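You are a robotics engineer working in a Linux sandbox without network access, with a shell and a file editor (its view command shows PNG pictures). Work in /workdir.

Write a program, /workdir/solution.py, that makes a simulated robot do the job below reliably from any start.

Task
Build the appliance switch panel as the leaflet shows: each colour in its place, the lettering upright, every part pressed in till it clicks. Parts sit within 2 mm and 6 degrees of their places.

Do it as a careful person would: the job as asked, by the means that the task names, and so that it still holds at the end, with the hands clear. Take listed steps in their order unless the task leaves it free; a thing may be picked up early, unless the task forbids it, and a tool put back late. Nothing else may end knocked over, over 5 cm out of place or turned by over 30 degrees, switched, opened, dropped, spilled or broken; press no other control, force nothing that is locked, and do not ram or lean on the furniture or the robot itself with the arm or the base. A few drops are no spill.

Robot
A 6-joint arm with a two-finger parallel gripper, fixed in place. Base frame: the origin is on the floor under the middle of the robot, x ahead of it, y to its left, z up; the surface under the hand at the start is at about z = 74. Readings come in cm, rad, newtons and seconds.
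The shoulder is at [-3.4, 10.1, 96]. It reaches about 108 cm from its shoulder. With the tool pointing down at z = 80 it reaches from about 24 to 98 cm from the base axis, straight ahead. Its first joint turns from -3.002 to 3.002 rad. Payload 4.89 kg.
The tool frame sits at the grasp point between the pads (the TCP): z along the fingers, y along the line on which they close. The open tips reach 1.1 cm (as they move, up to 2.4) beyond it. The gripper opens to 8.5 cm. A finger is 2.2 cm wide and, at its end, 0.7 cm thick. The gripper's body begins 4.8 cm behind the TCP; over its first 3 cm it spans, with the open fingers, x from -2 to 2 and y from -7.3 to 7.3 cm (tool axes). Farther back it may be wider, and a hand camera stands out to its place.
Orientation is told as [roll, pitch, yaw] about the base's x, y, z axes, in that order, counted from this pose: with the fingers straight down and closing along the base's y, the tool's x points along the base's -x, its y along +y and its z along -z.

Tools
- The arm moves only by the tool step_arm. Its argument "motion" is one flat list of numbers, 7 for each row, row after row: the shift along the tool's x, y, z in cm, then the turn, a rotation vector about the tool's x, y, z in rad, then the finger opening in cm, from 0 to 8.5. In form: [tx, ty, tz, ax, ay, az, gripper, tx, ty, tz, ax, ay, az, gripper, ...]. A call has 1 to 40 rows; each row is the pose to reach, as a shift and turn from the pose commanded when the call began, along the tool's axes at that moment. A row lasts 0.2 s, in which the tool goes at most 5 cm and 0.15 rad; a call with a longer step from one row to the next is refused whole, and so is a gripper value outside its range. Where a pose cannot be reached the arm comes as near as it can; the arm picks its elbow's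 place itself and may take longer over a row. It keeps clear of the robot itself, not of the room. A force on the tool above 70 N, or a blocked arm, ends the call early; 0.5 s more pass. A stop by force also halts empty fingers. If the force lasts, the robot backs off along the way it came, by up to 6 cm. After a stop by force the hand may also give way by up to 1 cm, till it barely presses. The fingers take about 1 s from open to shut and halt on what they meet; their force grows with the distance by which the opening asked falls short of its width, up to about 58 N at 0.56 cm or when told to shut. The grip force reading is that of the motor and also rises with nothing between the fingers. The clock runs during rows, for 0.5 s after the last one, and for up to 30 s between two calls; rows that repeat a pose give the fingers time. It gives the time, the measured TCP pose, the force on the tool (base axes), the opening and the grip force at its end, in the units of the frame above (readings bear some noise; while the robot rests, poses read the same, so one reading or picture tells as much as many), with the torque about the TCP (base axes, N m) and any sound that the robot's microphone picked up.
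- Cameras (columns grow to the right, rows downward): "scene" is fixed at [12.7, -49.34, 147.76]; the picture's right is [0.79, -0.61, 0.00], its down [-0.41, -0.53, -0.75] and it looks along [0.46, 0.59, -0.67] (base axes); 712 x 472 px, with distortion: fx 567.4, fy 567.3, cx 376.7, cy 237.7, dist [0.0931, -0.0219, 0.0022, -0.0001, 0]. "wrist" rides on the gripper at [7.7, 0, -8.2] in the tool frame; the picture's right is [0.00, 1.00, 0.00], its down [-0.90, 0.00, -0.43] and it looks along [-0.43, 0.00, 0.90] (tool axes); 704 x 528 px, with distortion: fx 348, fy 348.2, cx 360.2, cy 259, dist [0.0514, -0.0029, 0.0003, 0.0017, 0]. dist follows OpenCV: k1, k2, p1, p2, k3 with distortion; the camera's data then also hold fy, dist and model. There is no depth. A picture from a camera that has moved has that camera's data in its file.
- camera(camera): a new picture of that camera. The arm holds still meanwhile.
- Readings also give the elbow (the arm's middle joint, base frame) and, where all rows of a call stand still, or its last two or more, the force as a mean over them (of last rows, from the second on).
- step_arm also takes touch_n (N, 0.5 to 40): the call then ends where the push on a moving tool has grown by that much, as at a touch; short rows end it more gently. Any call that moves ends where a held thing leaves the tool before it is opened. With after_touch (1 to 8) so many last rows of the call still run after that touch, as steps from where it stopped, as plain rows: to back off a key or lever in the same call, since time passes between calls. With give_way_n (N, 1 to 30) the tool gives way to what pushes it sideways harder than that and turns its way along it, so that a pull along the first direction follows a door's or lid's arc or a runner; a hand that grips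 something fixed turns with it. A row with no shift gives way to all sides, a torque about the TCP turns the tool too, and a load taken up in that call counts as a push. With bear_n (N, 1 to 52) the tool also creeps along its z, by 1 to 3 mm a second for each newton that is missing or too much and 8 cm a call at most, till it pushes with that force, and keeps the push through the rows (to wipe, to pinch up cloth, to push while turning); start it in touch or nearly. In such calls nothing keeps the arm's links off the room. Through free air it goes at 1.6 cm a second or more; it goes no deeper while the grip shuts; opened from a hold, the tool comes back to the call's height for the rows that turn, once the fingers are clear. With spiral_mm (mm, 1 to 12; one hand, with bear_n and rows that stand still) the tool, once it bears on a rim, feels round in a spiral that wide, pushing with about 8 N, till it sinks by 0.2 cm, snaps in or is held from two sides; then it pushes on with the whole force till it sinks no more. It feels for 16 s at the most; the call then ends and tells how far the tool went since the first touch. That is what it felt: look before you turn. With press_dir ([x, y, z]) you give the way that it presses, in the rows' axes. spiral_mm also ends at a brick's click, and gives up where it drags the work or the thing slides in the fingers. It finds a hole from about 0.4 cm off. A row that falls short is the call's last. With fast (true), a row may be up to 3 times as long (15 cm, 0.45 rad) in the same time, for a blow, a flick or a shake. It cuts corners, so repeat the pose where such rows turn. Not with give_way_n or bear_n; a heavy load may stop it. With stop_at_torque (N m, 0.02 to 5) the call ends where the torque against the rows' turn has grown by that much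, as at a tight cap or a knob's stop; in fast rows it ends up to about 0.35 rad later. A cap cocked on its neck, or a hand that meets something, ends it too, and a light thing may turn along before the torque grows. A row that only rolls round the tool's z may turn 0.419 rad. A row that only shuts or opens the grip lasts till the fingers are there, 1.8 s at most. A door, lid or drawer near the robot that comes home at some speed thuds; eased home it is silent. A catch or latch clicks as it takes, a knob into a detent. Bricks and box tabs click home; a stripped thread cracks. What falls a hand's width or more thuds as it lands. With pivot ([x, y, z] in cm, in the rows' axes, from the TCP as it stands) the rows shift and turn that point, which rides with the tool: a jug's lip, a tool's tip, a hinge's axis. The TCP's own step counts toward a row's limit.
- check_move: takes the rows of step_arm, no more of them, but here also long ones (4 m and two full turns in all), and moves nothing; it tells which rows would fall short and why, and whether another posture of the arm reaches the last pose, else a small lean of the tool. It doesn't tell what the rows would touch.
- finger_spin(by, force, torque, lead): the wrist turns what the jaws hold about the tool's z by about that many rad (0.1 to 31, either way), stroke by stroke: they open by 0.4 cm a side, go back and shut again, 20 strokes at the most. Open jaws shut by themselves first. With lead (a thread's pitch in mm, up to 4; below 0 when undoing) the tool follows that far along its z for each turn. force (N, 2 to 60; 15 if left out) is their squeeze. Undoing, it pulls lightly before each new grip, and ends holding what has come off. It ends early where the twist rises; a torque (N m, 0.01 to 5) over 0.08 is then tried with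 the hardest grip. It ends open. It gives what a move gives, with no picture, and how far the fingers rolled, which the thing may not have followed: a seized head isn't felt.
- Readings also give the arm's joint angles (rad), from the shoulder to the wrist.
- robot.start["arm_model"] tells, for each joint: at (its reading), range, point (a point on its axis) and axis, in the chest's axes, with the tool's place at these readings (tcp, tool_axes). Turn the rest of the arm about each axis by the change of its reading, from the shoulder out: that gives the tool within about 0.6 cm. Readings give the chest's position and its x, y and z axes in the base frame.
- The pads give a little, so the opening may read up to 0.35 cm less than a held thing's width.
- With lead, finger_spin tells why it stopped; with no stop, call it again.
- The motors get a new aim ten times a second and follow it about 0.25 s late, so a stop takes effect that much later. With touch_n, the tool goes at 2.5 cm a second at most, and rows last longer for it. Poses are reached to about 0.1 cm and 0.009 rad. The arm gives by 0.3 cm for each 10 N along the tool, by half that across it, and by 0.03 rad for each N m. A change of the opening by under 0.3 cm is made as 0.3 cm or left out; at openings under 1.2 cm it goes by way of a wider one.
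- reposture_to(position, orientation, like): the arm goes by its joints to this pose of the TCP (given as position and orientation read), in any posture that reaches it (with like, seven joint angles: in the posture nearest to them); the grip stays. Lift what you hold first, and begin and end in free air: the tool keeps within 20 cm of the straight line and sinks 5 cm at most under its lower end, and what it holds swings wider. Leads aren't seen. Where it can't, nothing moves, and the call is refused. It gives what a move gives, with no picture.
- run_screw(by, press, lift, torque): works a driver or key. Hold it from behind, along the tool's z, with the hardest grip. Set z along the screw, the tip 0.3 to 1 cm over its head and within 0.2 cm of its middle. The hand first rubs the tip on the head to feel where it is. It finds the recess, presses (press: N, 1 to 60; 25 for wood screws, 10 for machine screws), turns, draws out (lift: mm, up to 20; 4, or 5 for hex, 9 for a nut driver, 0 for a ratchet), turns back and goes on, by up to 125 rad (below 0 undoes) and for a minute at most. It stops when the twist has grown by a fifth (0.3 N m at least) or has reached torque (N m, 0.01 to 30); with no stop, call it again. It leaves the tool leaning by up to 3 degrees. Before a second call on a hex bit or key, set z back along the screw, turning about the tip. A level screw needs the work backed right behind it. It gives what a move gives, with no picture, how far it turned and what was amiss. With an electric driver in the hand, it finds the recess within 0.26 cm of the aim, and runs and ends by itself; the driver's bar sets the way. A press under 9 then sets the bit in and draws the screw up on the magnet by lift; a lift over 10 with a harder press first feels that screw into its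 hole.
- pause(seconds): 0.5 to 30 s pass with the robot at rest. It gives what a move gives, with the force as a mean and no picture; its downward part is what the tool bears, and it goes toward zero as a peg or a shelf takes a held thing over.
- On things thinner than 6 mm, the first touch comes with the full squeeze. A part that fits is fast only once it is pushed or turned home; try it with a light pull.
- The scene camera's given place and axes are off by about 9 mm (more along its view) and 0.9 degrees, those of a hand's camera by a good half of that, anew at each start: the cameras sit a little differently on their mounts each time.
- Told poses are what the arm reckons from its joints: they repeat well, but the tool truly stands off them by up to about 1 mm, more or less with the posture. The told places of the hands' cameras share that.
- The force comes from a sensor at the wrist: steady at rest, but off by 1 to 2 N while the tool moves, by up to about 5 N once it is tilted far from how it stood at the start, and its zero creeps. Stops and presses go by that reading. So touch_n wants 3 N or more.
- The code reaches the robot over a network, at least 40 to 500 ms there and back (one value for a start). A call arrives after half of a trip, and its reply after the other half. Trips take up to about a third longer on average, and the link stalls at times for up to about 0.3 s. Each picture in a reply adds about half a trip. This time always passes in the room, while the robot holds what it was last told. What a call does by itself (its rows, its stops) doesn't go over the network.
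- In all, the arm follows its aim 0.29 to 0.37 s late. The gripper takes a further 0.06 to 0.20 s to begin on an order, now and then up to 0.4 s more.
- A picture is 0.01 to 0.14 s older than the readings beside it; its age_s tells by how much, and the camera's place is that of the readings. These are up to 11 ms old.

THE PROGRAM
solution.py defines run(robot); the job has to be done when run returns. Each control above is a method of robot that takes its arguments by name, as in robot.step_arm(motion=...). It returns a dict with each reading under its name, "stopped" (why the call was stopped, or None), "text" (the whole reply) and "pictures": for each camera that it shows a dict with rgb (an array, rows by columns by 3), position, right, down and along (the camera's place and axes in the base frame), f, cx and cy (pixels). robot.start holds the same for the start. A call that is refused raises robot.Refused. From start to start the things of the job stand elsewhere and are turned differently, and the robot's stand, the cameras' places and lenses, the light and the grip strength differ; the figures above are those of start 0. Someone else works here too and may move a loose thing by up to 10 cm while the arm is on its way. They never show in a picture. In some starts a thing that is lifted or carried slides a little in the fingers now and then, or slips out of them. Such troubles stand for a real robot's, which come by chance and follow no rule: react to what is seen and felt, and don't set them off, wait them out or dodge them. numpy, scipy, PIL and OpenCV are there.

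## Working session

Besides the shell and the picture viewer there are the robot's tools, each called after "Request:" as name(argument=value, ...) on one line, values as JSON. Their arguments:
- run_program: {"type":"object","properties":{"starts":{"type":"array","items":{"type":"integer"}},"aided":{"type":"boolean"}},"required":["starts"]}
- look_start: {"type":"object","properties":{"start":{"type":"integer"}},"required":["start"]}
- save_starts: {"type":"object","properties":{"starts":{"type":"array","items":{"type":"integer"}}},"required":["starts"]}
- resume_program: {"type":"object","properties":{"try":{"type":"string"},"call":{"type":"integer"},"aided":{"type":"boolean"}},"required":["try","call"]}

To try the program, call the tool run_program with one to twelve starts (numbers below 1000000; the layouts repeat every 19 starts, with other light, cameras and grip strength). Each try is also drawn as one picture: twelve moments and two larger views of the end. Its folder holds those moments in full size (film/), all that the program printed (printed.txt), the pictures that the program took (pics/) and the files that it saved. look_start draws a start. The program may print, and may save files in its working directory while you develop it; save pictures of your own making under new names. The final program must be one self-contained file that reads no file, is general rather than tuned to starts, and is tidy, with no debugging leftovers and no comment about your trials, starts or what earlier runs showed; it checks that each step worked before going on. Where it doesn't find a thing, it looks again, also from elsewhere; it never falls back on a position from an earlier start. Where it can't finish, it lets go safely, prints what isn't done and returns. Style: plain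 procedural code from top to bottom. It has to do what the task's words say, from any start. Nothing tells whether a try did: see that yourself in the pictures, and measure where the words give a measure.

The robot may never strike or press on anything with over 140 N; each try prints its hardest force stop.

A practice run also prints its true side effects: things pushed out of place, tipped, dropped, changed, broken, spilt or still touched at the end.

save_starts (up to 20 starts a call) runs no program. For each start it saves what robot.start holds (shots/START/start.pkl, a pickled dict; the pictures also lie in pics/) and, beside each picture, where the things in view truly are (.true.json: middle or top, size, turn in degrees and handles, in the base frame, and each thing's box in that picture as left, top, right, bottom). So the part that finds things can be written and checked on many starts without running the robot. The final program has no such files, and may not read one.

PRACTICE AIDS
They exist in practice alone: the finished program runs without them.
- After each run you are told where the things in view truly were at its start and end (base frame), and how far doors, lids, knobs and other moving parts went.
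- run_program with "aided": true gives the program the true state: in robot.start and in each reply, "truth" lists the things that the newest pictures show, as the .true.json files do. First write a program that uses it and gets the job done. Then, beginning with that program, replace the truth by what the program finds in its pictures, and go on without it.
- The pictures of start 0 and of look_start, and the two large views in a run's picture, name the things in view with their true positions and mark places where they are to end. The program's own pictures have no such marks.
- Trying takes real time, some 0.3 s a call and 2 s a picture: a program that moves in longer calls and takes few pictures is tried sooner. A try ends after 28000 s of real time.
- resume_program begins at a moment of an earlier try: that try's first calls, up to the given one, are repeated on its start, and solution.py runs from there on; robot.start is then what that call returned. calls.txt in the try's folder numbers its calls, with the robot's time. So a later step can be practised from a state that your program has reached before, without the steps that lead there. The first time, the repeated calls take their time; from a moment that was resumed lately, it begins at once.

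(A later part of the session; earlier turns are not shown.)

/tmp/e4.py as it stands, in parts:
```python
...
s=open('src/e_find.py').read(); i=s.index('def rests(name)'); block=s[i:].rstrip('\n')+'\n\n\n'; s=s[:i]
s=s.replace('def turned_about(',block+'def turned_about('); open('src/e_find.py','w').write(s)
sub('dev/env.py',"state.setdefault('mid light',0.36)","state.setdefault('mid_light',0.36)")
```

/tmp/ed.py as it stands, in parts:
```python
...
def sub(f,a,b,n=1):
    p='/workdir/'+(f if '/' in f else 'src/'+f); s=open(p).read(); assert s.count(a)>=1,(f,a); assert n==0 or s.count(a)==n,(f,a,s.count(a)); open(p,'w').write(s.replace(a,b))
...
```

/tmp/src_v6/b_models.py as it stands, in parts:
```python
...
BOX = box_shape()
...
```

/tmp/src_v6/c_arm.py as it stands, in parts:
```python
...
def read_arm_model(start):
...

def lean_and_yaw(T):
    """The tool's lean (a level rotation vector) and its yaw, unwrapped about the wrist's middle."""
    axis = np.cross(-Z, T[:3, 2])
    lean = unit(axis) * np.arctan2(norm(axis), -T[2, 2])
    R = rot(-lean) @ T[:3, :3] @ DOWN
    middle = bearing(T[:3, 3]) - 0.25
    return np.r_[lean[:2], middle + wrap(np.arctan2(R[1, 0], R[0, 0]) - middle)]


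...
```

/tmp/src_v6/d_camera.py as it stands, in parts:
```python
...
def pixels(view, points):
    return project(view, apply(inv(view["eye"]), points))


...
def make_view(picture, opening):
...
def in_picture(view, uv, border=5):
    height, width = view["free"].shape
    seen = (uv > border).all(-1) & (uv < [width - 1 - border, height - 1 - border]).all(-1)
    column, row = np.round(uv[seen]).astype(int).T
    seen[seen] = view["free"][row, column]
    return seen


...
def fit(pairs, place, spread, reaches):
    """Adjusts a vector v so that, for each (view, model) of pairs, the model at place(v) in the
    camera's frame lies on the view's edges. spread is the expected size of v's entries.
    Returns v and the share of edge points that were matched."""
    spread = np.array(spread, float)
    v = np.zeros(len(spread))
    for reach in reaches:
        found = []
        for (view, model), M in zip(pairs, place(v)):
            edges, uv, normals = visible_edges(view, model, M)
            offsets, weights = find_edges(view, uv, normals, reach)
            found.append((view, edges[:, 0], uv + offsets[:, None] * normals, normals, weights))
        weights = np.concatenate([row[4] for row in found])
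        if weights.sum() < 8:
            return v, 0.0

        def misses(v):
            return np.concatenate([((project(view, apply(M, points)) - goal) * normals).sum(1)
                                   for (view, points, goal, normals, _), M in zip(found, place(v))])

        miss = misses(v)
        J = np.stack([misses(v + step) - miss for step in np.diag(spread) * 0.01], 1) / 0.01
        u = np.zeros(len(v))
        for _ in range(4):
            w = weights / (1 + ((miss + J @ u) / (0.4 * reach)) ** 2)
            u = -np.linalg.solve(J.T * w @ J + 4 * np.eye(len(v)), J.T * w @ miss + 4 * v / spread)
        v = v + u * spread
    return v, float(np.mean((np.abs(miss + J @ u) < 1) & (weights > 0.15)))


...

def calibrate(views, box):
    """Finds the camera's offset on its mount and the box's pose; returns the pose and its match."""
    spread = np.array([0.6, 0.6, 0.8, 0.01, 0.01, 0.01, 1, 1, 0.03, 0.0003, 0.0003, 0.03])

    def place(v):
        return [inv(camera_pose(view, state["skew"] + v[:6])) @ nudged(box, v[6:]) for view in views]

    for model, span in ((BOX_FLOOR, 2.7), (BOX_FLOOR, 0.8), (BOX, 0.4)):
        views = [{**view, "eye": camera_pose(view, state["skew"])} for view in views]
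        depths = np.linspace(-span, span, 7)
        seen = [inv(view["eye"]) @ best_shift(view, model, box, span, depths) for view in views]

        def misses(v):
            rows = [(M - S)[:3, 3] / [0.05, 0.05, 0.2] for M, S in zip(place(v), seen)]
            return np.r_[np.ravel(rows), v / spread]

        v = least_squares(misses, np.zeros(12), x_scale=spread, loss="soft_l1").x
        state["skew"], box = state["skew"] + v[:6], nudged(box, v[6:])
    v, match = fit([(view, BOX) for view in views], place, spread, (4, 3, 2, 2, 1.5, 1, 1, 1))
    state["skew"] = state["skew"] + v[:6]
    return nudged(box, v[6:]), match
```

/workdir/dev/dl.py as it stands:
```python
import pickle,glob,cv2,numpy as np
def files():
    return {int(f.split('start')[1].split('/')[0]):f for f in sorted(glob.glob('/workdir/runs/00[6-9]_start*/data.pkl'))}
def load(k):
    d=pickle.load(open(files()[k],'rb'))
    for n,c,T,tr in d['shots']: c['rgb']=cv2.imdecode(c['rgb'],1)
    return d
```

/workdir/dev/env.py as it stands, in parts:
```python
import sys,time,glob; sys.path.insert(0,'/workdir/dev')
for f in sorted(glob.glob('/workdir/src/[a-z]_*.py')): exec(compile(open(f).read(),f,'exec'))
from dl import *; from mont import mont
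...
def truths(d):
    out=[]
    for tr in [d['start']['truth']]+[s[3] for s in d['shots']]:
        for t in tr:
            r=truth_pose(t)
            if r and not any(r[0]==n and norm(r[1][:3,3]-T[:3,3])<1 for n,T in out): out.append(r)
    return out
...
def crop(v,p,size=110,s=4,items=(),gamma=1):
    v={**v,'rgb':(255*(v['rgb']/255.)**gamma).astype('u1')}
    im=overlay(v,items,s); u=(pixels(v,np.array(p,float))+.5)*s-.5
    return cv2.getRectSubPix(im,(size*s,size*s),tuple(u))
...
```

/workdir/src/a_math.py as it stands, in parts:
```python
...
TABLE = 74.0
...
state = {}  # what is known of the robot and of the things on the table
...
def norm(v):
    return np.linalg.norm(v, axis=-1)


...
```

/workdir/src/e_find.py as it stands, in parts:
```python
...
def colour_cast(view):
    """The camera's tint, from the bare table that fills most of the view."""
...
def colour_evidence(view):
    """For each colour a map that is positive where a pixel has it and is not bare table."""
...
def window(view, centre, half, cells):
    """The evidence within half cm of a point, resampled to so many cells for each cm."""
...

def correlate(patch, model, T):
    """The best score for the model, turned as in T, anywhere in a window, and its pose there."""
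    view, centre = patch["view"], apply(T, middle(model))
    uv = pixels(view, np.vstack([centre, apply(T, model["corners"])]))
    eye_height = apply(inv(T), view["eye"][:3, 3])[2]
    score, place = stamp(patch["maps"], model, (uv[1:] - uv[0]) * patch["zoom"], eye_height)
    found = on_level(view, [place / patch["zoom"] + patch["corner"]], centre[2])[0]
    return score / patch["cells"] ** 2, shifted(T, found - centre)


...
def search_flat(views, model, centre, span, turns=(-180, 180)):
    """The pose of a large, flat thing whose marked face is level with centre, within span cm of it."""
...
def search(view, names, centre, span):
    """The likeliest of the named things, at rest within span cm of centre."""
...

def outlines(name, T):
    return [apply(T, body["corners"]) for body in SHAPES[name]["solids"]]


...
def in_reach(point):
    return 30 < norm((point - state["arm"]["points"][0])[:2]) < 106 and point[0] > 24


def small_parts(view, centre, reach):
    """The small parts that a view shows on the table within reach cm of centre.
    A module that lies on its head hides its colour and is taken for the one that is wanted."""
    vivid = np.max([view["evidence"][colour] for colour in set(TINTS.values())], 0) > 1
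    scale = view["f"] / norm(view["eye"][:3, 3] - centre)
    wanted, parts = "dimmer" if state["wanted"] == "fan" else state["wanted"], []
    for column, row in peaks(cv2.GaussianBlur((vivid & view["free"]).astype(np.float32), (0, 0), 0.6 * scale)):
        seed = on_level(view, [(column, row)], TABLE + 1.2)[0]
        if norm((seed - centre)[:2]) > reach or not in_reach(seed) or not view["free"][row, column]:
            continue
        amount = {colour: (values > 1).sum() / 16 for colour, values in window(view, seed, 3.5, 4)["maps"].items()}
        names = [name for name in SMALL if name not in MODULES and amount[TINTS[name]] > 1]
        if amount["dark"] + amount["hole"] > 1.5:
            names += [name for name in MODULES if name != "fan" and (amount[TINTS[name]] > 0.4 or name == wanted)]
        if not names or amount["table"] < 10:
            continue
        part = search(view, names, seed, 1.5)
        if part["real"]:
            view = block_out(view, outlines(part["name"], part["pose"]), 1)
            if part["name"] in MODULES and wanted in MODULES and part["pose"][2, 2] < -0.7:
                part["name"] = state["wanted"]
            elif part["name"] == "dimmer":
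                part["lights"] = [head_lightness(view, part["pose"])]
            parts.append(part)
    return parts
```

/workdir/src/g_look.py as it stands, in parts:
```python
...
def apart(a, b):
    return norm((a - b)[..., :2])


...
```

```bash
cd /workdir && cat > /tmp/e5.py <<'E'
import re
def ren(f,fn,a,b):
    p='/workdir/src/'+f; s=open(p).read(); m=re.search(r'^def '+fn+r'\(.*?(?=^\S|\Z)',s,re.S|re.M)
    body=m.group(0); parts=re.split(r'(""".*?""")',body,flags=re.S)
    body=''.join(x if x.startswith('"""') else re.sub(r'\b'+a+r'\b',b,x) for x in parts)
    open(p,'w').write(s[:m.start()]+body+s[m.end():])
ren('c_arm.py','lean_and_yaw','middle','usual'); ren('d_camera.py','block_out','outlines','pieces')
ren('d_camera.py','fit','place','poses'); ren('d_camera.py','calibrate','place','poses')
ren('e_find.py','stamp','place','at'); ren('e_find.py','correlate','place','at')
exec(open('/tmp/ed.py').read())
sub('d_camera.py','the model at place(v) in the','the model at poses(v) in the')
E
python /tmp/e5.py && dev/build.sh final && diff <(cat /tmp/src_v6/[cde]_*.py) <(cat src/[cde]_*.py) | grep '^>' | head -60; grep -n -i "start [0-9]\|chaos\|debug\|pickle\|open(" solution.py; cp solution.py /tmp/final_v1.py
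```

```text
1795 solution.py
>     usual = bearing(T[:3, 3]) - 0.25
>     return np.r_[lean[:2], usual + wrap(np.arctan2(R[1, 0], R[0, 0]) - usual)]
> def block_out(view, pieces, margin=3):
>     for corners in pieces:
> def fit(pairs, poses, spread, reaches):
>     """Adjusts a vector v so that, for each (view, model) of pairs, the model at poses(v) in the
>         for (view, model), M in zip(pairs, poses(v)):
>                                    for (view, points, goal, normals, _), M in zip(found, poses(v))])
>     def poses(v):
>             rows = [(M - S)[:3, 3] / [0.05, 0.05, 0.2] for M, S in zip(poses(v), seen)]
>     v, match = fit([(view, BOX) for view in views], poses, spread, (4, 3, 2, 2, 1.5, 1, 1, 1))
> # Each part's telling colour, and the colours that a surface can be taken for.
> TINTS = {name: SHAPES[name]["solids"][2 if name in MODULES else 0]["colour"] for name in SMALL + PLATES}
> ALIKE = {"wood": ["wood", "pale", "brown"], "hole": ["hole", "dark", "brown"], "dark": ["dark", "hole"],
>          "red": ["red", "orange", "brown"], "orange": ["orange", "red", "yellow", "brown"]}
> def rests(name):
>     """Ways to lie on the table, each with the turn in degrees after which it looks the same."""
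>     side = rot(Z * 7.5 * DEG) @ X
>     if name in MODULES:
>         ways = (-Y, 360), (Z, 180), (X, 360), (-Z, 180)
>     elif name == "carrier":
>         ways = (Z, 180), (Y, 360), (X, 360), (-Z, 180)
>     elif name == "grommet":
>         ways = (Z, 1), (side, 360), (side + 0.5 * Z, 360), (-Z, 1)
>     elif name == "knob":
>         ways = (Z, 1), (side, 180), (-Z, 1)
>     else:
>         ways = (Z, 180), (X, 180), (-X, 180), (-Z, 180)
>     return [(resting(SHAPES[name], up), turns) for up, turns in ways]
> 
> 
> RESTS = {name: rests(name) for name in SMALL}
> 
> 
>     maps = {colour: cv2.warpAffine(values * view["free"], warp, (size, size))
>             for colour, values in view["evidence"].items()}
>     _, score, _, at = cv2.minMaxLoc(scores)
>     return score, np.array(at) + half
>     score, at = stamp(patch["maps"], model, (uv[1:] - uv[0]) * patch["zoom"], eye_height)
>     found = on_level(view, [at / patch["zoom"] + patch["corner"]], centre[2])[0]
>     model, turns = SHAPES[name], (-180, 180) if name == "frame" else (-90, 90)
>     T = search_flat(views, model, centre * [1, 1, 0] + Z * (TABLE + 1.8), span, turns)
>     point = np.linalg.solve(across.sum(0) + 0.002 * np.eye(3),
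>                             (across @ starts[..., None]).sum(0)[:, 0] + 0.002 * ends.mean(0))
```

Request:
run_program(starts=[101,102,103,104,105,106,107,108,109,110])

```text
start 101: the program ran to its end; ended at 1000 s after 505 calls; force stops 0; side effects: none; picture: runs/025_start101/film.png
truly, at the start (base frame, cm): cable grommet middle [46.3, 37.4, 75.0], turned 156.0 degrees; cable grommet middle [65.0, 25.8, 75.0], turned 124.0 degrees; earth terminal block middle [69.8, 5.8, 74.7], turned 17.0 degrees; neutral terminal block middle [59.9, 23.5, 74.7], turned 134.0 degrees; grid frame middle [56.5, 36.0, 75.6], turned -90.0 degrees; oven switch module middle [45.5, 0.0, 75.2], turned 3.0 degrees; hob switch module middle [36.0, 10.9, 75.2], turned 169.0 degrees; fridge switch module middle [52.7, -37.6, 75.2], turned 75.0 degrees; dishwasher switch module middle [66.3, -29.3, 75.2], turned 80.0 degrees; dimmer module middle [55.4, -18.4, 75.2], turned -11.0 degrees; fan module middle [73.5, -30.6, 75.2], turned 138.0 degrees; microwave switch module middle [35.9, -6.2, 75.2], turned 139.0 degrees; fuse module middle [46.6, -9.1, 75.2], turned 18.0 degrees; cover plate middle [73.5, -17.0, 75.6], turned -90.0 degrees; fuse carrier middle [42.8, 17.4, 74.9], turned 96.0 degrees; control knob middle [71.9, 30.3, 74.7], turned -19.0 degrees
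truly, at the end (base frame, cm): grid frame middle [57.5, 6.0, 79.1], turned -90.0 degrees; oven switch module middle [60.6, 9.8, 79.3], turned -90.0 degrees; hob switch module middle [60.6, 7.3, 79.3], turned -90.0 degrees; fridge switch module middle [60.6, 4.7, 79.3], turned -90.0 degrees; dishwasher switch module middle [60.6, 2.2, 79.3], turned -90.0 degrees; dimmer module middle [54.4, 9.8, 79.6], turned -90.0 degrees; fan module middle [54.4, 7.3, 79.6], turned -90.0 degrees; microwave switch module middle [54.4, 4.8, 79.3], turned -90.0 degrees; fuse module middle [54.4, 2.2, 79.1], turned -90.0 degrees; cover plate middle [57.5, 6.0, 80.1], turned -90.0 degrees; fuse carrier middle [54.4, 2.2, 80.7], turned 90.0 degrees; control knob middle [54.4, 9.8, 81.5], turned 47.0 degrees; control knob middle [54.4, 7.3, 81.5], turned -173.0 degrees

start 102: the program ran to its end; ended at 972 s after 474 calls; force stops 0; side effects: none; picture: runs/025_start102/film.png
truly, at the start (base frame, cm): cable grommet middle [87.5, 33.2, 75.0], turned 7.0 degrees; cable grommet middle [87.2, 1.4, 75.0], turned 159.0 degrees; earth terminal block middle [86.5, 10.3, 74.7], turned 9.0 degrees; neutral terminal block middle [87.2, 37.3, 74.7], turned 14.0 degrees; grid frame middle [71.5, 36.0, 75.6], turned -90.0 degrees; oven switch module middle [92.9, -32.9, 75.2], turned 128.0 degrees; hob switch module middle [53.1, 7.2, 75.2], turned 23.0 degrees; fridge switch module middle [62.5, -32.7, 75.2], turned -124.0 degrees; dishwasher switch module middle [50.5, -23.0, 75.2], turned 145.0 degrees; dimmer module middle [70.8, -22.5, 75.2], turned -7.0 degrees; fan module middle [55.7, -11.0, 75.2], turned -143.0 degrees; microwave switch module middle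 [63.9, -8.8, 75.2], turned -127.0 degrees; fuse module middle [82.4, -32.6, 75.2], turned 7.0 degrees; cover plate middle [88.5, -17.0, 75.6], turned -90.0 degrees; fuse carrier middle [72.9, 22.6, 74.9], turned -4.0 degrees; control knob middle [55.8, 19.4, 74.7], turned 28.0 degrees
truly, at the end (base frame, cm): grid frame middle [72.5, 6.0, 79.1], turned -90.0 degrees; oven switch module middle [75.6, 9.8, 79.3], turned -90.0 degrees; hob switch module middle [75.6, 7.3, 79.3], turned -90.0 degrees; fridge switch module middle [75.6, 4.7, 79.3], turned -90.0 degrees; dishwasher switch module middle [75.6, 2.2, 79.3], turned -90.0 degrees; dimmer module middle [69.4, 9.8, 79.6], turned -90.0 degrees; fan module middle [69.4, 7.3, 79.6], turned -90.0 degrees; microwave switch module middle [69.4, 4.7, 79.3], turned -90.0 degrees; fuse module middle [69.4, 2.2, 79.1], turned -90.0 degrees; cover plate middle [72.5, 6.0, 80.1], turned -90.0 degrees; fuse carrier middle [69.4, 2.2, 80.6], turned -90.0 degrees; control knob middle [69.4, 7.3, 81.5], turned 105.0 degrees; control knob middle [69.4, 9.8, 81.5], turned -164.0 degrees

start 103: the program ran to its end; ended at 944 s after 461 calls; force stops 0; side effects: none; picture: runs/025_start103/film.png
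truly, at the start (base frame, cm): cable grommet middle [44.7, -3.7, 75.0], turned -37.0 degrees; cable grommet middle [62.6, 44.7, 75.0], turned 138.0 degrees; earth terminal block middle [74.6, 3.2, 74.7], turned 154.0 degrees; neutral terminal block middle [76.4, 35.2, 74.7], turned -154.0 degrees; grid frame middle [61.5, 31.0, 75.6], turned -90.0 degrees; oven switch module middle [43.6, -40.1, 75.2], turned 168.0 degrees; hob switch module middle [77.8, -1.9, 75.2], turned 179.0 degrees; fridge switch module middle [41.6, -16.0, 75.2], turned 31.0 degrees; dishwasher switch module middle [80.0, -8.7, 75.2], turned 59.0 degrees; dimmer module middle [71.9, -36.9, 75.2], turned -102.0 degrees; fan module middle [66.3, -23.3, 75.2], turned -179.0 degrees; microwave switch module middle [48.3, -12.5, 75.2], turned 21.0 degrees; fuse module middle [59.0, -15.7, 75.2], turned 25.0 degrees; cover plate middle [78.5, -22.0, 75.6], turned -90.0 degrees; fuse carrier middle [38.4, 19.7, 74.9], turned -28.0 degrees; control knob middle [75.8, 8.5, 74.7], turned -113.0 degrees
truly, at the end (base frame, cm): oven switch module middle [65.6, 4.8, 79.3], turned -90.0 degrees; hob switch module middle [65.6, 2.3, 79.3], turned -90.0 degrees; fridge switch module middle [65.6, -0.3, 79.3], turned -90.0 degrees; dishwasher switch module middle [65.6, -2.8, 79.3], turned -90.0 degrees; dimmer module middle [59.4, 4.8, 79.6], turned -90.0 degrees; fan module middle [59.4, 2.3, 79.6], turned -90.0 degrees; microwave switch module middle [59.4, -0.3, 79.3], turned -90.0 degrees; fuse module middle [59.4, -2.8, 79.1], turned -90.0 degrees; cover plate middle [62.5, 1.0, 80.1], turned -90.0 degrees; fuse carrier middle [59.4, -2.8, 80.6], turned -90.0 degrees; control knob middle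 [59.4, 4.8, 81.5], turned -34.0 degrees; control knob middle [59.4, 2.3, 81.5], turned 126.0 degrees

start 104: the program ran to its end; ended at 1056 s after 481 calls; force stops 0; side effects: none; picture: runs/025_start104/film.png
truly, at the start (base frame, cm): cable grommet middle [78.5, 43.0, 75.0], turned -50.0 degrees; cable grommet middle [71.7, 27.6, 75.0], turned 91.0 degrees; earth terminal block middle [59.4, 18.8, 74.7], turned 178.0 degrees; neutral terminal block middle [75.2, 51.0, 74.7], turned -46.0 degrees; grid frame middle [61.5, 36.0, 75.6], turned -90.0 degrees; oven switch module middle [55.2, -23.8, 75.2], turned 66.0 degrees; hob switch module middle [35.0, -14.4, 75.2], turned 28.0 degrees; fridge switch module middle [57.9, -38.6, 75.2], turned 64.0 degrees; dishwasher switch module middle [46.3, -1.9, 75.2], turned 77.0 degrees; dimmer module middle [50.3, -9.3, 75.2], turned 11.0 degrees; fan module middle [62.8, -28.4, 75.2], turned 69.0 degrees; microwave switch module middle [38.2, -33.9, 75.2], turned 166.0 degrees; fuse module middle [74.2, -31.0, 75.2], turned -165.0 degrees; cover plate middle [78.5, -17.0, 75.6], turned -90.0 degrees; fuse carrier middle [73.5, 23.0, 74.9], turned 170.0 degrees; control knob middle [63.6, 51.3, 74.7], turned -168.0 degrees
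truly, at the end (base frame, cm): oven switch module middle [65.6, 9.8, 79.3], turned -90.0 degrees; hob switch module middle [65.6, 7.3, 79.3], turned -90.0 degrees; fridge switch module middle [65.6, 4.8, 79.3], turned -90.0 degrees; dishwasher switch module middle [65.7, 2.2, 79.3], turned -90.0 degrees; dimmer module middle [59.4, 9.8, 79.6], turned -90.0 degrees; fan module middle [59.4, 7.3, 79.6], turned -90.0 degrees; microwave switch module middle [59.4, 4.7, 79.3], turned -90.0 degrees; fuse module middle [59.5, 2.2, 79.1], turned -90.0 degrees; cover plate middle [62.5, 6.0, 80.1], turned -90.0 degrees; fuse carrier middle [59.5, 2.2, 80.6], turned 90.0 degrees; control knob middle [59.4, 7.3, 81.5], turned -110.0 degrees; control knob middle [59.4, 9.8, 81.5], turned -64.0 degrees

start 105: the program ran to its end; ended at 987 s after 499 calls; force stops 0; side effects: none; picture: runs/025_start105/film.png
truly, at the start (base frame, cm): cable grommet middle [87.6, 2.9, 75.0], turned -158.0 degrees; cable grommet middle [56.5, 5.7, 75.0], turned -134.0 degrees; earth terminal block middle [69.9, -19.4, 74.7], turned 102.0 degrees; neutral terminal block middle [77.2, 10.1, 74.7], turned 109.0 degrees; grid frame middle [71.5, 26.0, 75.6], turned -90.0 degrees; oven switch module middle [62.5, -20.6, 75.2], turned -139.0 degrees; hob switch module middle [76.7, -22.0, 75.2], turned -87.0 degrees; fridge switch module middle [56.8, -14.1, 75.2], turned -74.0 degrees; dishwasher switch module middle [57.1, -7.2, 75.2], turned 13.0 degrees; dimmer module middle [61.0, -44.1, 75.2], turned 178.0 degrees; fan module middle [89.1, -5.7, 75.2], turned 26.0 degrees; microwave switch module middle [76.9, -29.0, 75.2], turned -41.0 degrees; fuse module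 middle [63.7, -50.3, 75.2], turned 48.0 degrees; cover plate middle [88.5, -27.0, 75.6], turned -90.0 degrees; fuse carrier middle [81.9, 19.5, 74.9], turned -39.0 degrees; control knob middle [64.6, 8.6, 74.7], turned 162.0 degrees
truly, at the end (base frame, cm): oven switch module middle [75.6, -0.2, 79.3], turned -90.0 degrees; hob switch module middle [75.6, -2.7, 79.3], turned -90.0 degrees; fridge switch module middle [75.6, -5.2, 79.3], turned -90.0 degrees; dishwasher switch module middle [75.6, -7.8, 79.3], turned -90.0 degrees; dimmer module middle [69.4, -0.2, 79.6], turned -90.0 degrees; fan module middle [69.4, -2.7, 79.6], turned -90.0 degrees; microwave switch module middle [69.4, -5.2, 79.3], turned -90.0 degrees; fuse module middle [69.4, -7.8, 79.1], turned -90.0 degrees; cover plate middle [72.5, -4.0, 80.1], turned -90.0 degrees; fuse carrier middle [69.4, -7.8, 80.6], turned -90.0 degrees; control knob middle [69.4, -0.2, 81.5], turned 168.0 degrees; control knob middle [69.4, -2.7, 81.5], turned -146.0 degrees

start 106: the program ran to its end; ended at 971 s after 449 calls; force stops 0; side effects: none; picture: runs/025_start106/film.png
truly, at the start (base frame, cm): cable grommet middle [62.8, 27.0, 75.0], turned -132.0 degrees; cable grommet middle [81.0, 46.3, 75.0], turned 29.0 degrees; earth terminal block middle [83.3, 15.2, 74.7], turned 147.0 degrees; neutral terminal block middle [78.5, 28.8, 74.7], turned 124.0 degrees; grid frame middle [66.5, 41.0, 75.6], turned -90.0 degrees; oven switch module middle [51.4, -6.2, 75.2], turned -114.0 degrees; hob switch module middle [59.5, -2.9, 75.2], turned -78.0 degrees; fridge switch module middle [70.5, -8.9, 75.2], turned -121.0 degrees; dishwasher switch module middle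 [58.9, -31.3, 75.2], turned 130.0 degrees; dimmer module middle [68.8, -24.2, 75.2], turned 102.0 degrees; fan module middle [40.3, -11.8, 75.2], turned -71.0 degrees; microwave switch module middle [48.6, 7.0, 75.2], turned -64.0 degrees; fuse module middle [62.1, -22.4, 75.2], turned 40.0 degrees; cover plate middle [83.5, -12.0, 75.6], turned -90.0 degrees; fuse carrier middle [84.4, 9.0, 74.9], turned 101.0 degrees; control knob middle [85.6, 26.0, 74.7], turned 8.0 degrees
truly, at the end (base frame, cm): oven switch module middle [70.6, 14.8, 79.3], turned -90.0 degrees; hob switch module middle [70.6, 12.3, 79.3], turned -90.0 degrees; fridge switch module middle [70.6, 9.7, 79.3], turned -90.0 degrees; dishwasher switch module middle [70.6, 7.2, 79.3], turned -90.0 degrees; dimmer module middle [64.4, 14.8, 79.6], turned -90.0 degrees; fan module middle [64.4, 12.3, 79.6], turned -90.0 degrees; microwave switch module middle [64.4, 9.7, 79.3], turned -90.0 degrees; fuse module middle [64.4, 7.2, 79.1], turned -90.0 degrees; cover plate middle [67.5, 11.0, 80.1], turned -90.0 degrees; fuse carrier middle [64.4, 7.2, 80.6], turned 90.0 degrees; control knob middle [64.4, 12.3, 81.5], turned 88.0 degrees; control knob middle [64.4, 14.8, 81.5], turned -122.0 degrees

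start 107: the program ran to its end; ended at 1086 s after 540 calls; force stops 0; side effects: none; picture: runs/025_start107/film.png
truly, at the start (base frame, cm): cable grommet middle [81.2, 10.2, 75.0], turned -73.0 degrees; cable grommet middle [87.5, 10.1, 75.0], turned -7.0 degrees; earth terminal block middle [85.3, 49.2, 74.7], turned -111.0 degrees; neutral terminal block middle [62.8, 26.1, 74.7], turned -147.0 degrees; grid frame middle [66.5, 41.0, 75.6], turned -90.0 degrees; oven switch module middle [62.0, -7.6, 75.2], turned 90.0 degrees; hob switch module middle [64.2, -18.2, 75.2], turned 97.0 degrees; fridge switch module middle [84.3, -31.1, 75.2], turned 154.0 degrees; dishwasher switch module middle [52.6, 5.6, 75.2], turned 32.0 degrees; dimmer module middle [50.5, -9.1, 75.2], turned 138.0 degrees; fan module middle [66.2, -26.2, 75.2], turned 140.0 degrees; microwave switch module middle [86.3, 2.6, 75.2], turned -104.0 degrees; fuse module middle [70.1, -7.5, 75.2], turned 26.0 degrees; cover plate middle [83.5, -12.0, 75.6], turned -90.0 degrees; fuse carrier middle [76.4, 53.2, 74.9], turned -21.0 degrees; control knob middle [51.2, 15.0, 74.7], turned 132.0 degrees
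truly, at the end (base frame, cm): oven switch module middle [70.6, 14.8, 79.3], turned -90.0 degrees; hob switch module middle [70.6, 12.3, 79.3], turned -90.0 degrees; fridge switch module middle [70.6, 9.7, 79.3], turned -90.0 degrees; dishwasher switch module middle [70.6, 7.2, 79.3], turned -90.0 degrees; dimmer module middle [64.4, 14.8, 79.6], turned -90.0 degrees; fan module middle [64.4, 12.3, 79.6], turned -90.0 degrees; microwave switch module middle [64.4, 9.7, 79.3], turned -90.0 degrees; fuse module middle [64.4, 7.2, 79.1], turned -90.0 degrees; cover plate middle [67.5, 11.0, 80.1], turned -90.0 degrees; fuse carrier middle [64.4, 7.2, 80.6], turned -90.0 degrees; control knob middle [64.4, 14.8, 81.5], turned -175.0 degrees; control knob middle [64.4, 12.3, 81.5], turned -34.0 degrees

start 108: the program ran to its end; ended at 1070 s after 444 calls; force stops 0; side effects: none; picture: runs/025_start108/film.png
truly, at the start (base frame, cm): cable grommet middle [71.3, 34.7, 75.0], turned -127.0 degrees; cable grommet middle [74.0, 29.1, 75.0], turned 69.0 degrees; earth terminal block middle [56.0, 25.0, 74.7], turned -96.0 degrees; neutral terminal block middle [72.9, 45.8, 74.7], turned -168.0 degrees; grid frame middle [56.5, 41.0, 75.6], turned -90.0 degrees; oven switch module middle [36.4, -10.4, 75.2], turned 115.0 degrees; hob switch module middle [50.2, -14.2, 75.2], turned 28.0 degrees; fridge switch module middle [64.6, -25.7, 75.2], turned -172.0 degrees; dishwasher switch module middle [71.1, 1.2, 75.2], turned 59.0 degrees; dimmer module middle [59.0, -18.1, 75.2], turned -20.0 degrees; fan module middle [34.9, 3.2, 75.2], turned -91.0 degrees; microwave switch module middle [71.8, 19.2, 75.2], turned 126.0 degrees;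 fuse module middle [52.0, -22.4, 75.2], turned -146.0 degrees; cover plate middle [73.5, -12.0, 75.6], turned -90.0 degrees; fuse carrier middle [71.1, 12.9, 74.9], turned 88.0 degrees; control knob middle [44.1, 12.0, 74.7], turned -64.0 degrees
truly, at the end (base frame, cm): cable grommet middle [55.5, 8.6, 75.7], turned -67.0 degrees; cable grommet middle [55.5, 13.4, 75.7], turned 149.0 degrees; grid frame middle [57.5, 11.0, 79.1], turned -90.0 degrees; oven switch module middle [60.6, 14.8, 79.3], turned -90.0 degrees; hob switch module middle [60.6, 12.3, 79.3], turned -90.0 degrees; fridge switch module middle [60.6, 9.8, 79.3], turned -90.0 degrees; dishwasher switch module middle [60.6, 7.2, 79.3], turned -90.0 degrees; dimmer module middle [54.4, 14.8, 79.6], turned -90.0 degrees; fan module middle [34.9, 3.2, 75.2], turned -91.0 degrees; microwave switch module middle [71.8, 19.2, 75.2], turned 126.0 degrees; fuse module middle [52.0, -22.4, 75.2], turned -146.0 degrees; cover plate middle [73.5, -12.0, 75.6], turned -90.0 degrees; fuse carrier middle [71.1, 12.9, 74.9], turned 88.0 degrees; control knob middle [44.1, 12.0, 74.7], turned -64.0 degrees
Stopped at the fan: it was not found. Not fitted: fan, microwave, fuse, cover, knob, knob, carrier.

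start 109: the program ran to its end; ended at 1010 s after 522 calls; force stops 0; side effects: none; picture: runs/025_start109/film.png
truly, at the start (base frame, cm): cable grommet middle [75.7, 43.4, 75.0], turned -104.0 degrees; cable grommet middle [44.8, 11.6, 75.0], turned 162.0 degrees; earth terminal block middle [49.1, 26.0, 74.7], turned 177.0 degrees; neutral terminal block middle [74.7, 27.1, 74.7], turned 156.0 degrees; grid frame middle [61.5, 41.0, 75.6], turned -90.0 degrees; oven switch module middle [61.0, -12.1, 75.2], turned 12.0 degrees; hob switch module middle [64.0, -30.3, 75.2], turned -60.0 degrees; fridge switch module middle [76.5, 8.9, 75.2], turned -111.0 degrees; dishwasher switch module middle [47.6, 2.8, 75.2], turned 172.0 degrees; dimmer module middle [50.0, -6.9, 75.2], turned 63.0 degrees; fan module middle [35.7, -22.3, 75.2], turned 174.0 degrees; microwave switch module middle [41.9, -13.0, 75.2], turned -86.0 degrees; fuse module middle [66.9, -8.1, 75.2], turned 166.0 degrees; cover plate middle [78.5, -12.0, 75.6], turned -90.0 degrees; fuse carrier middle [74.5, 35.6, 74.9], turned 177.0 degrees; control knob middle [72.3, 50.4, 74.7], turned 163.0 degrees
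truly, at the end (base frame, cm): oven switch module middle [65.6, 14.8, 79.3], turned -90.0 degrees; hob switch module middle [65.6, 12.3, 79.3], turned -90.0 degrees; fridge switch module middle [65.6, 9.7, 79.3], turned -90.0 degrees; dishwasher switch module middle [65.6, 7.2, 79.3], turned -90.0 degrees; dimmer module middle [59.4, 14.8, 79.6], turned -90.0 degrees; fan module middle [59.4, 12.3, 79.6], turned -90.0 degrees; microwave switch module middle [59.4, 9.7, 79.3], turned -90.0 degrees; fuse module middle [59.4, 7.2, 79.1], turned 90.0 degrees; cover plate middle [62.5, 11.0, 80.1], turned -90.0 degrees; fuse carrier middle [59.4, 7.2, 80.6], turned 90.0 degrees; control knob middle [59.4, 12.3, 81.5], turned -128.0 degrees; control knob middle [59.4, 14.8, 81.5], turned 145.0 degrees

start 110: the program ran to its end; ended at 937 s after 459 calls; force stops 0; side effects: none; picture: runs/025_start110/film.png
truly, at the start (base frame, cm): cable grommet middle [71.8, 1.7, 75.0], turned 72.0 degrees; cable grommet middle [61.8, -8.0, 75.0], turned -125.0 degrees; earth terminal block middle [69.8, 29.6, 74.7], turned 117.0 degrees; neutral terminal block middle [69.9, 18.0, 74.7], turned -151.0 degrees; grid frame middle [56.5, 36.0, 75.6], turned -90.0 degrees; oven switch module middle [47.8, -15.1, 75.2], turned 97.0 degrees; hob switch module middle [47.6, -28.6, 75.2], turned -22.0 degrees; fridge switch module middle [54.8, -22.7, 75.2], turned 174.0 degrees; dishwasher switch module middle [50.9, 21.0, 75.2], turned 51.0 degrees; dimmer module middle [36.0, 1.9, 75.2], turned -59.0 degrees; fan module middle [71.6, -3.7, 75.2], turned 94.0 degrees; microwave switch module middle [54.9, -13.7, 75.2], turned -145.0 degrees; fuse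 module middle [49.1, -35.5, 75.2], turned -26.0 degrees; cover plate middle [73.5, -17.0, 75.6], turned -90.0 degrees; fuse carrier middle [44.2, 2.6, 74.9], turned 138.0 degrees; control knob middle [74.8, 15.9, 74.7], turned 73.0 degrees
truly, at the end (base frame, cm): grid frame middle [57.5, 6.0, 79.1], turned -90.0 degrees; oven switch module middle [60.6, 9.8, 79.3], turned -90.0 degrees; hob switch module middle [60.6, 7.3, 79.3], turned -90.0 degrees; fridge switch module middle [60.6, 4.7, 79.3], turned -90.0 degrees; dishwasher switch module middle [60.6, 2.2, 79.3], turned -90.0 degrees; dimmer module middle [54.4, 9.8, 79.6], turned -90.0 degrees; fan module middle [54.4, 7.3, 79.6], turned -90.0 degrees; microwave switch module middle [54.4, 4.7, 79.3], turned -90.0 degrees; fuse module middle [54.4, 2.2, 79.1], turned -90.0 degrees; cover plate middle [57.5, 6.0, 80.1], turned -90.0 degrees; fuse carrier middle [54.4, 2.2, 80.6], turned 90.0 degrees; control knob middle [54.4, 9.8, 81.5], turned 153.0 degrees; control knob middle [54.4, 7.3, 81.5], turned -140.0 degrees
```

View /workdir/runs/025_start108/film.png

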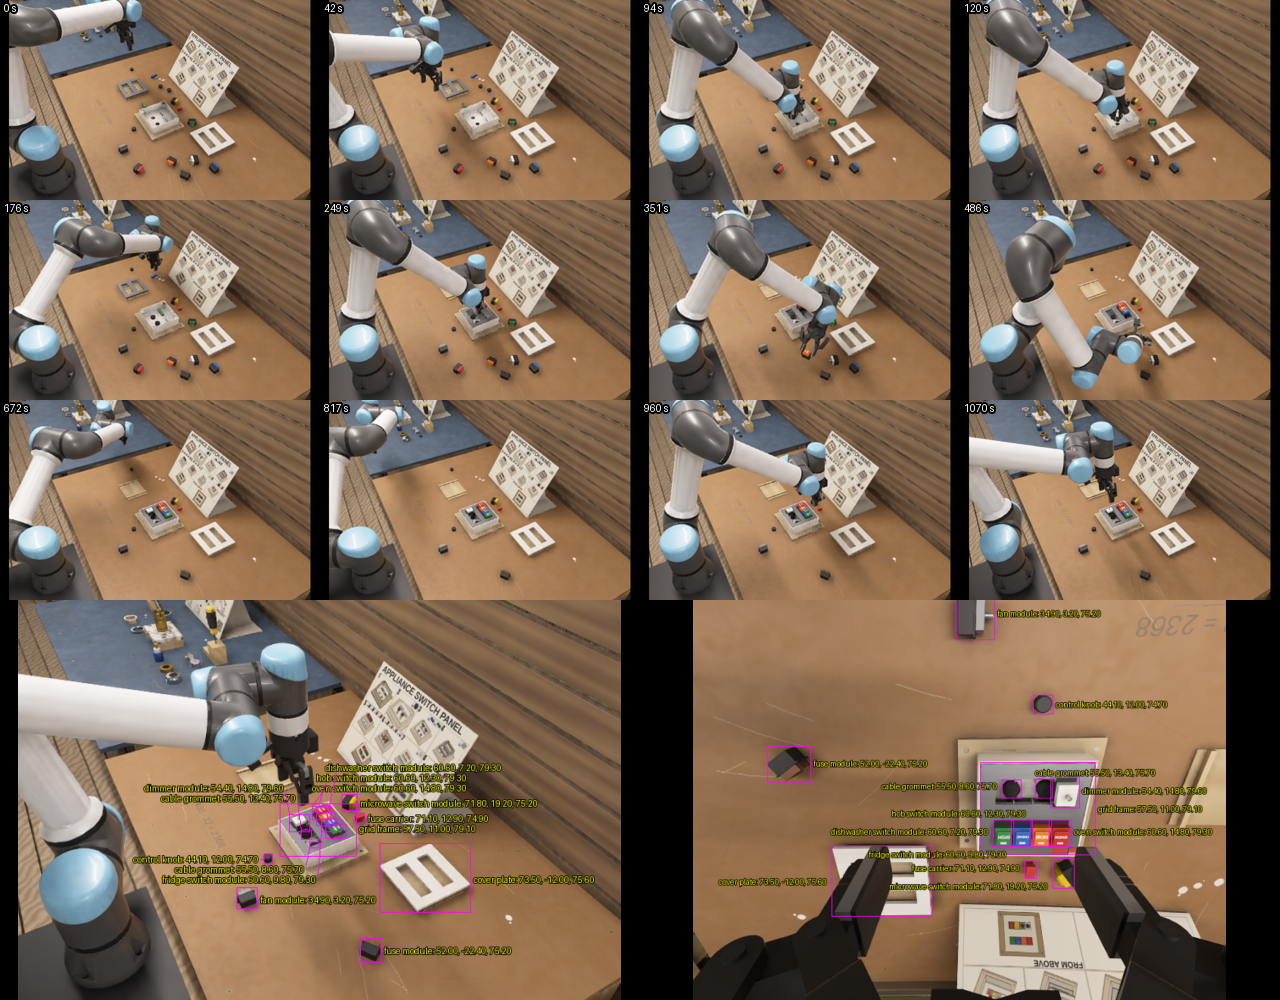

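```bash
cd /workdir && ls runs/025_start108 runs/025_start108/pics | head -20; ls runs/025_start108/pics | wc -l; cat runs/025_start108/pics/$(ls runs/025_start108/pics | grep json | sed -n 5p); echo; head -12 runs/025_start108/calls.txt | cut -c1-250; grep -c camera runs/025_start108/calls.txt
```

```text
runs/025_start108:
calls.txt
film
film.png
pics
printed.txt
solution.py

runs/025_start108/pics:
000_scene.json
000_scene.png
000_wrist.json
000_wrist.png
002_wrist.json
002_wrist.png
005_wrist.json
005_wrist.png
007_wrist.json
007_wrist.png
010_wrist.json
242
{"position": [57.41, 3.81, 94.22], "right": [-1.0, -0.001, -0.0027], "down": [-0.002, 0.9039, 0.4277], "along": [0.002, 0.4277, -0.9039], "f": 348.0, "cx": 360.2, "cy": 259.0, "fy": 348.2, "dist": [0.0514, -0.0029, 0.0003, 0.0017, 0], "model": "radial", "age_s": 0.094}
1 3.0 s step_arm
2 3.2 s camera
3 6.6 s step_arm
4 6.8 s camera
5 11.2 s step_arm
6 11.4 s camera
7 14.9 s step_arm
8 15.1 s camera
9 21.0 s step_arm
10 21.3 s camera
11 25.6 s step_arm
12 25.8 s camera
119
```

```bash
cd /workdir && cat > dev/replay.py <<'E'
exec(open('/workdir/dev/env.py').read())
import json,os
def pics(run):
    out=[]
    for f in sorted(glob.glob(f'/workdir/runs/{run}/pics/*_wrist.json')):
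        p=json.load(open(f)); p['rgb']=cv2.imread(f[:-4]+'png')[...,::-1].copy(); p['n']=int(os.path.basename(f)[:3]); out.append(p)
    return out
def mk(p,w=8.5):
    v=make_view(p,w)
    if state['cast'] is None: state['cast']=colour_cast(v)
    v['evidence']=colour_evidence(v); return v
def setup(run):
    d=pickle.load(open(sorted(glob.glob('/workdir/runs/024_start51/d*_view.pkl'))[0],'rb'))['state']
    state.update(mount=d['mount'],arm=d['arm'],skew=np.zeros(6),cast=None,fixed=[],loose=[],wanted=None,mid_light=0.36,surveys=0,held=None)
    P=pics(run); v=mk(P[1]); box=search_flat([v],BOX,np.array([62,5,TABLE+1.5]),35)
    state['box'],m=calibrate([mk(p) for p in P[2:8]],box); state['fixed']=[{'name':'box','pose':state['box']}]
    print('box',state['box'][:3,3],m,state['skew'],'cast',state['cast']); return P
E
cat > /tmp/a.py <<'E'
exec(open('/workdir/dev/replay.py').read())
P=setup('025_start108'); fan=np.array([34.9,3.2,75.2]); ims=[]
for p in P[8:]:
    v=mk(p)
    if not in_picture(v,pixels(v,fan[None]),15)[0]: continue
    state['wanted']='fan'
    r=small_parts(v,fan,4)
    amount={c:(x>1).sum()/16 for c,x in window(v,fan,3.5,4)['maps'].items()}
    print(p['n'],'d %.0f'%norm(v['eye'][:3,3]-fan),[(t['name'],round(t['match'],2),round(t['sight'],2),np.round(t.get('lights',0),2)) for t in r],{k:round(x,1) for k,x in amount.items() if x>.3})
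    im=crop(v,fan,80,3); cv2.putText(im,str(p['n']),(3,15),0,.5,(255,255,255)); ims.append(im)
ims=ims[:24]+[ims[0]*0]*(-len(ims[:24])%6)
cv2.imwrite('/tmp/o.png',np.vstack([np.hstack(ims[i:i+6]) for i in range(0,len(ims),6)]))
E
python /tmp/a.py
```

```text
box [57.502 10.982 74.014] 0.9101156069364161 [-0.731  0.117 -0.698 -0.004 -0.006  0.004] cast [0.033 0.031]
21 d 41 [] {'table': np.float64(30.8), 'dark': np.float64(15.8), 'pale': np.float64(8.6), 'hole': np.float64(14.6), 'brown': np.float64(1.1)}
23 d 33 [] {'table': np.float64(61.2), 'dark': np.float64(9.4), 'pale': np.float64(3.9), 'hole': np.float64(10.2), 'brown': np.float64(2.5)}
26 d 36 [] {'table': np.float64(56.9), 'dark': np.float64(13.7), 'pale': np.float64(4.4), 'hole': np.float64(11.6), 'brown': np.float64(2.6)}
160 d 24 [] {'table': np.float64(54.4), 'dark': np.float64(14.3), 'pale': np.float64(9.4), 'hole': np.float64(11.4), 'brown': np.float64(1.4)}
319 d 34 [] {'table': np.float64(37.1), 'dark': np.float64(9.8), 'pale': np.float64(4.2), 'hole': np.float64(12.1), 'brown': np.float64(1.1)}
331 d 42 [] {'table': np.float64(30.7), 'dark': np.float64(16.3), 'pale': np.float64(9.4), 'hole': np.float64(14.3), 'brown': np.float64(1.0)}
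333 d 33 [] {'table': np.float64(61.1), 'dark': np.float64(9.4), 'pale': np.float64(4.1), 'hole': np.float64(11.2), 'brown': np.float64(2.4)}
335 d 36 [] {'table': np.float64(56.7), 'dark': np.float64(13.9), 'pale': np.float64(4.6), 'hole': np.float64(11.5), 'brown': np.float64(2.9)}
367 d 34 [] {'table': np.float64(55.2), 'dark': np.float64(12.4), 'pale': np.float64(4.9), 'hole': np.float64(14.4), 'brown': np.float64(3.0)}
369 d 34 [] {'table': np.float64(54.4), 'dark': np.float64(11.6), 'pale': np.float64(4.4), 'hole': np.float64(14.8), 'brown': np.float64(1.9)}
374 d 38 [] {'table': np.float64(54.5), 'dark': np.float64(12.9), 'pale': np.float64(10.0), 'hole': np.float64(12.3), 'brown': np.float64(2.5)}
376 d 32 [] {'table': np.float64(60.8), 'dark': np.float64(10.0), 'pale': np.float64(4.3), 'hole': np.float64(10.2), 'brown': np.float64(3.4)}
418 d 38 [] {'table': np.float64(41.0), 'dark': np.float64(10.0), 'pale': np.float64(0.9), 'hole': np.float64(11.3), 'brown': np.float64(1.1)}
420 d 33 [] {'table': np.float64(60.6), 'dark': np.float64(10.3), 'pale': np.float64(3.8), 'hole': np.float64(12.9), 'brown': np.float64(3.4)}
433 d 38 [] {'table': np.float64(51.2), 'dark': np.float64(14.4), 'pale': np.float64(5.0), 'hole': np.float64(15.4), 'brown': np.float64(1.9)}
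446 d 34 [] {'table': np.float64(54.8), 'dark': np.float64(12.4), 'pale': np.float64(5.1), 'hole': np.float64(14.2), 'brown': np.float64(2.9)}
448 d 35 [] {'table': np.float64(49.8), 'dark': np.float64(11.9), 'pale': np.float64(4.5), 'hole': np.float64(15.1), 'brown': np.float64(2.1)}
```

View /tmp/o.png

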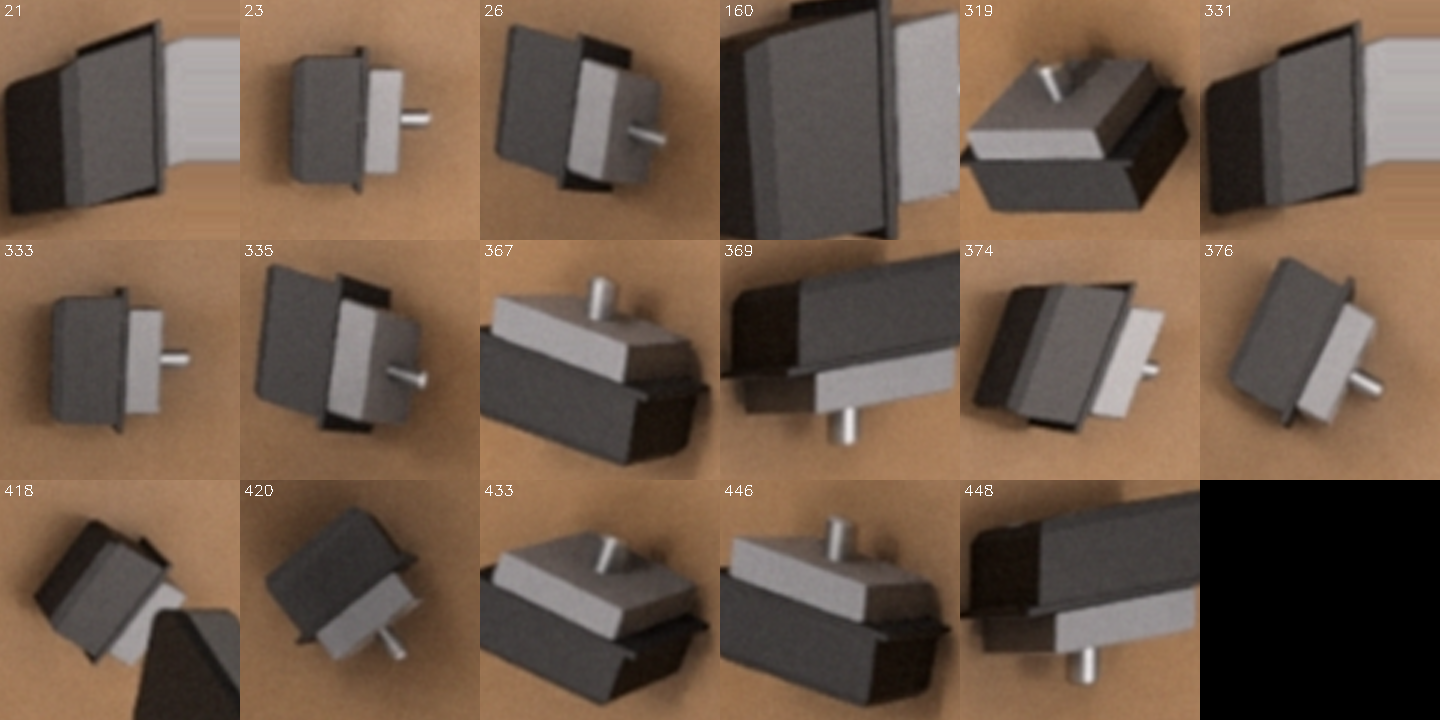

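```bash
cd /workdir && cat > /tmp/a.py <<'E'
exec(open('/workdir/dev/replay.py').read())
P=setup('025_start108'); fan=np.array([34.9,3.2,75.2])
print('axis',state['arm']['points'][0],apart(fan,state['arm']['points'][0]),in_reach(fan))
v=mk([p for p in P if p['n']==23][0]); print(search(v,['dimmer'],fan,1.5))
# nearest and farthest parts over all layouts
import re
rows=[]
for k in range(19):
    d=load(k); s=d['start']; read_arm_model(s); ax=state['arm']['points'][0]
    T=truths(d); r=sorted((round(float(apart(t[:3,3],ax)),1),n) for n,t in T); print(k,ax[:2],r[:2],r[-1],'minx %.1f'%min(t[0,3] for n,t in T))
E
python /tmp/a.py
```

```text
box [57.502 10.982 74.014] 0.9101156069364161 [-0.731  0.117 -0.698 -0.004 -0.006  0.004] cast [0.033 0.031]
axis [ 6.     0.002 96.   ] 29.076358880712693 False
{'name': 'dimmer', 'pose': array([[ 0.999,  0.001,  0.053, 34.869],
       [-0.053,  0.001,  0.999,  3.087],
       [ 0.001, -1.   ,  0.001, 75.224],
       [ 0.   ,  0.   ,  0.   ,  1.   ]]), 'match': 0.7704918032786885, 'rank': np.float64(59.74915849771914), 'real': True, 'sight': np.float64(1.0)}Traceback (most recent call last):
  File "/tmp/a.py", line 9, in <module>
    d=load(k); s=d['start']; read_arm_model(s); ax=state['arm']['points'][0]
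  File "/workdir/dev/dl.py", line 5, in load
    d=pickle.load(open(files()[k],'rb'))
                       ~~~~~~~^^^
KeyError: 0
```

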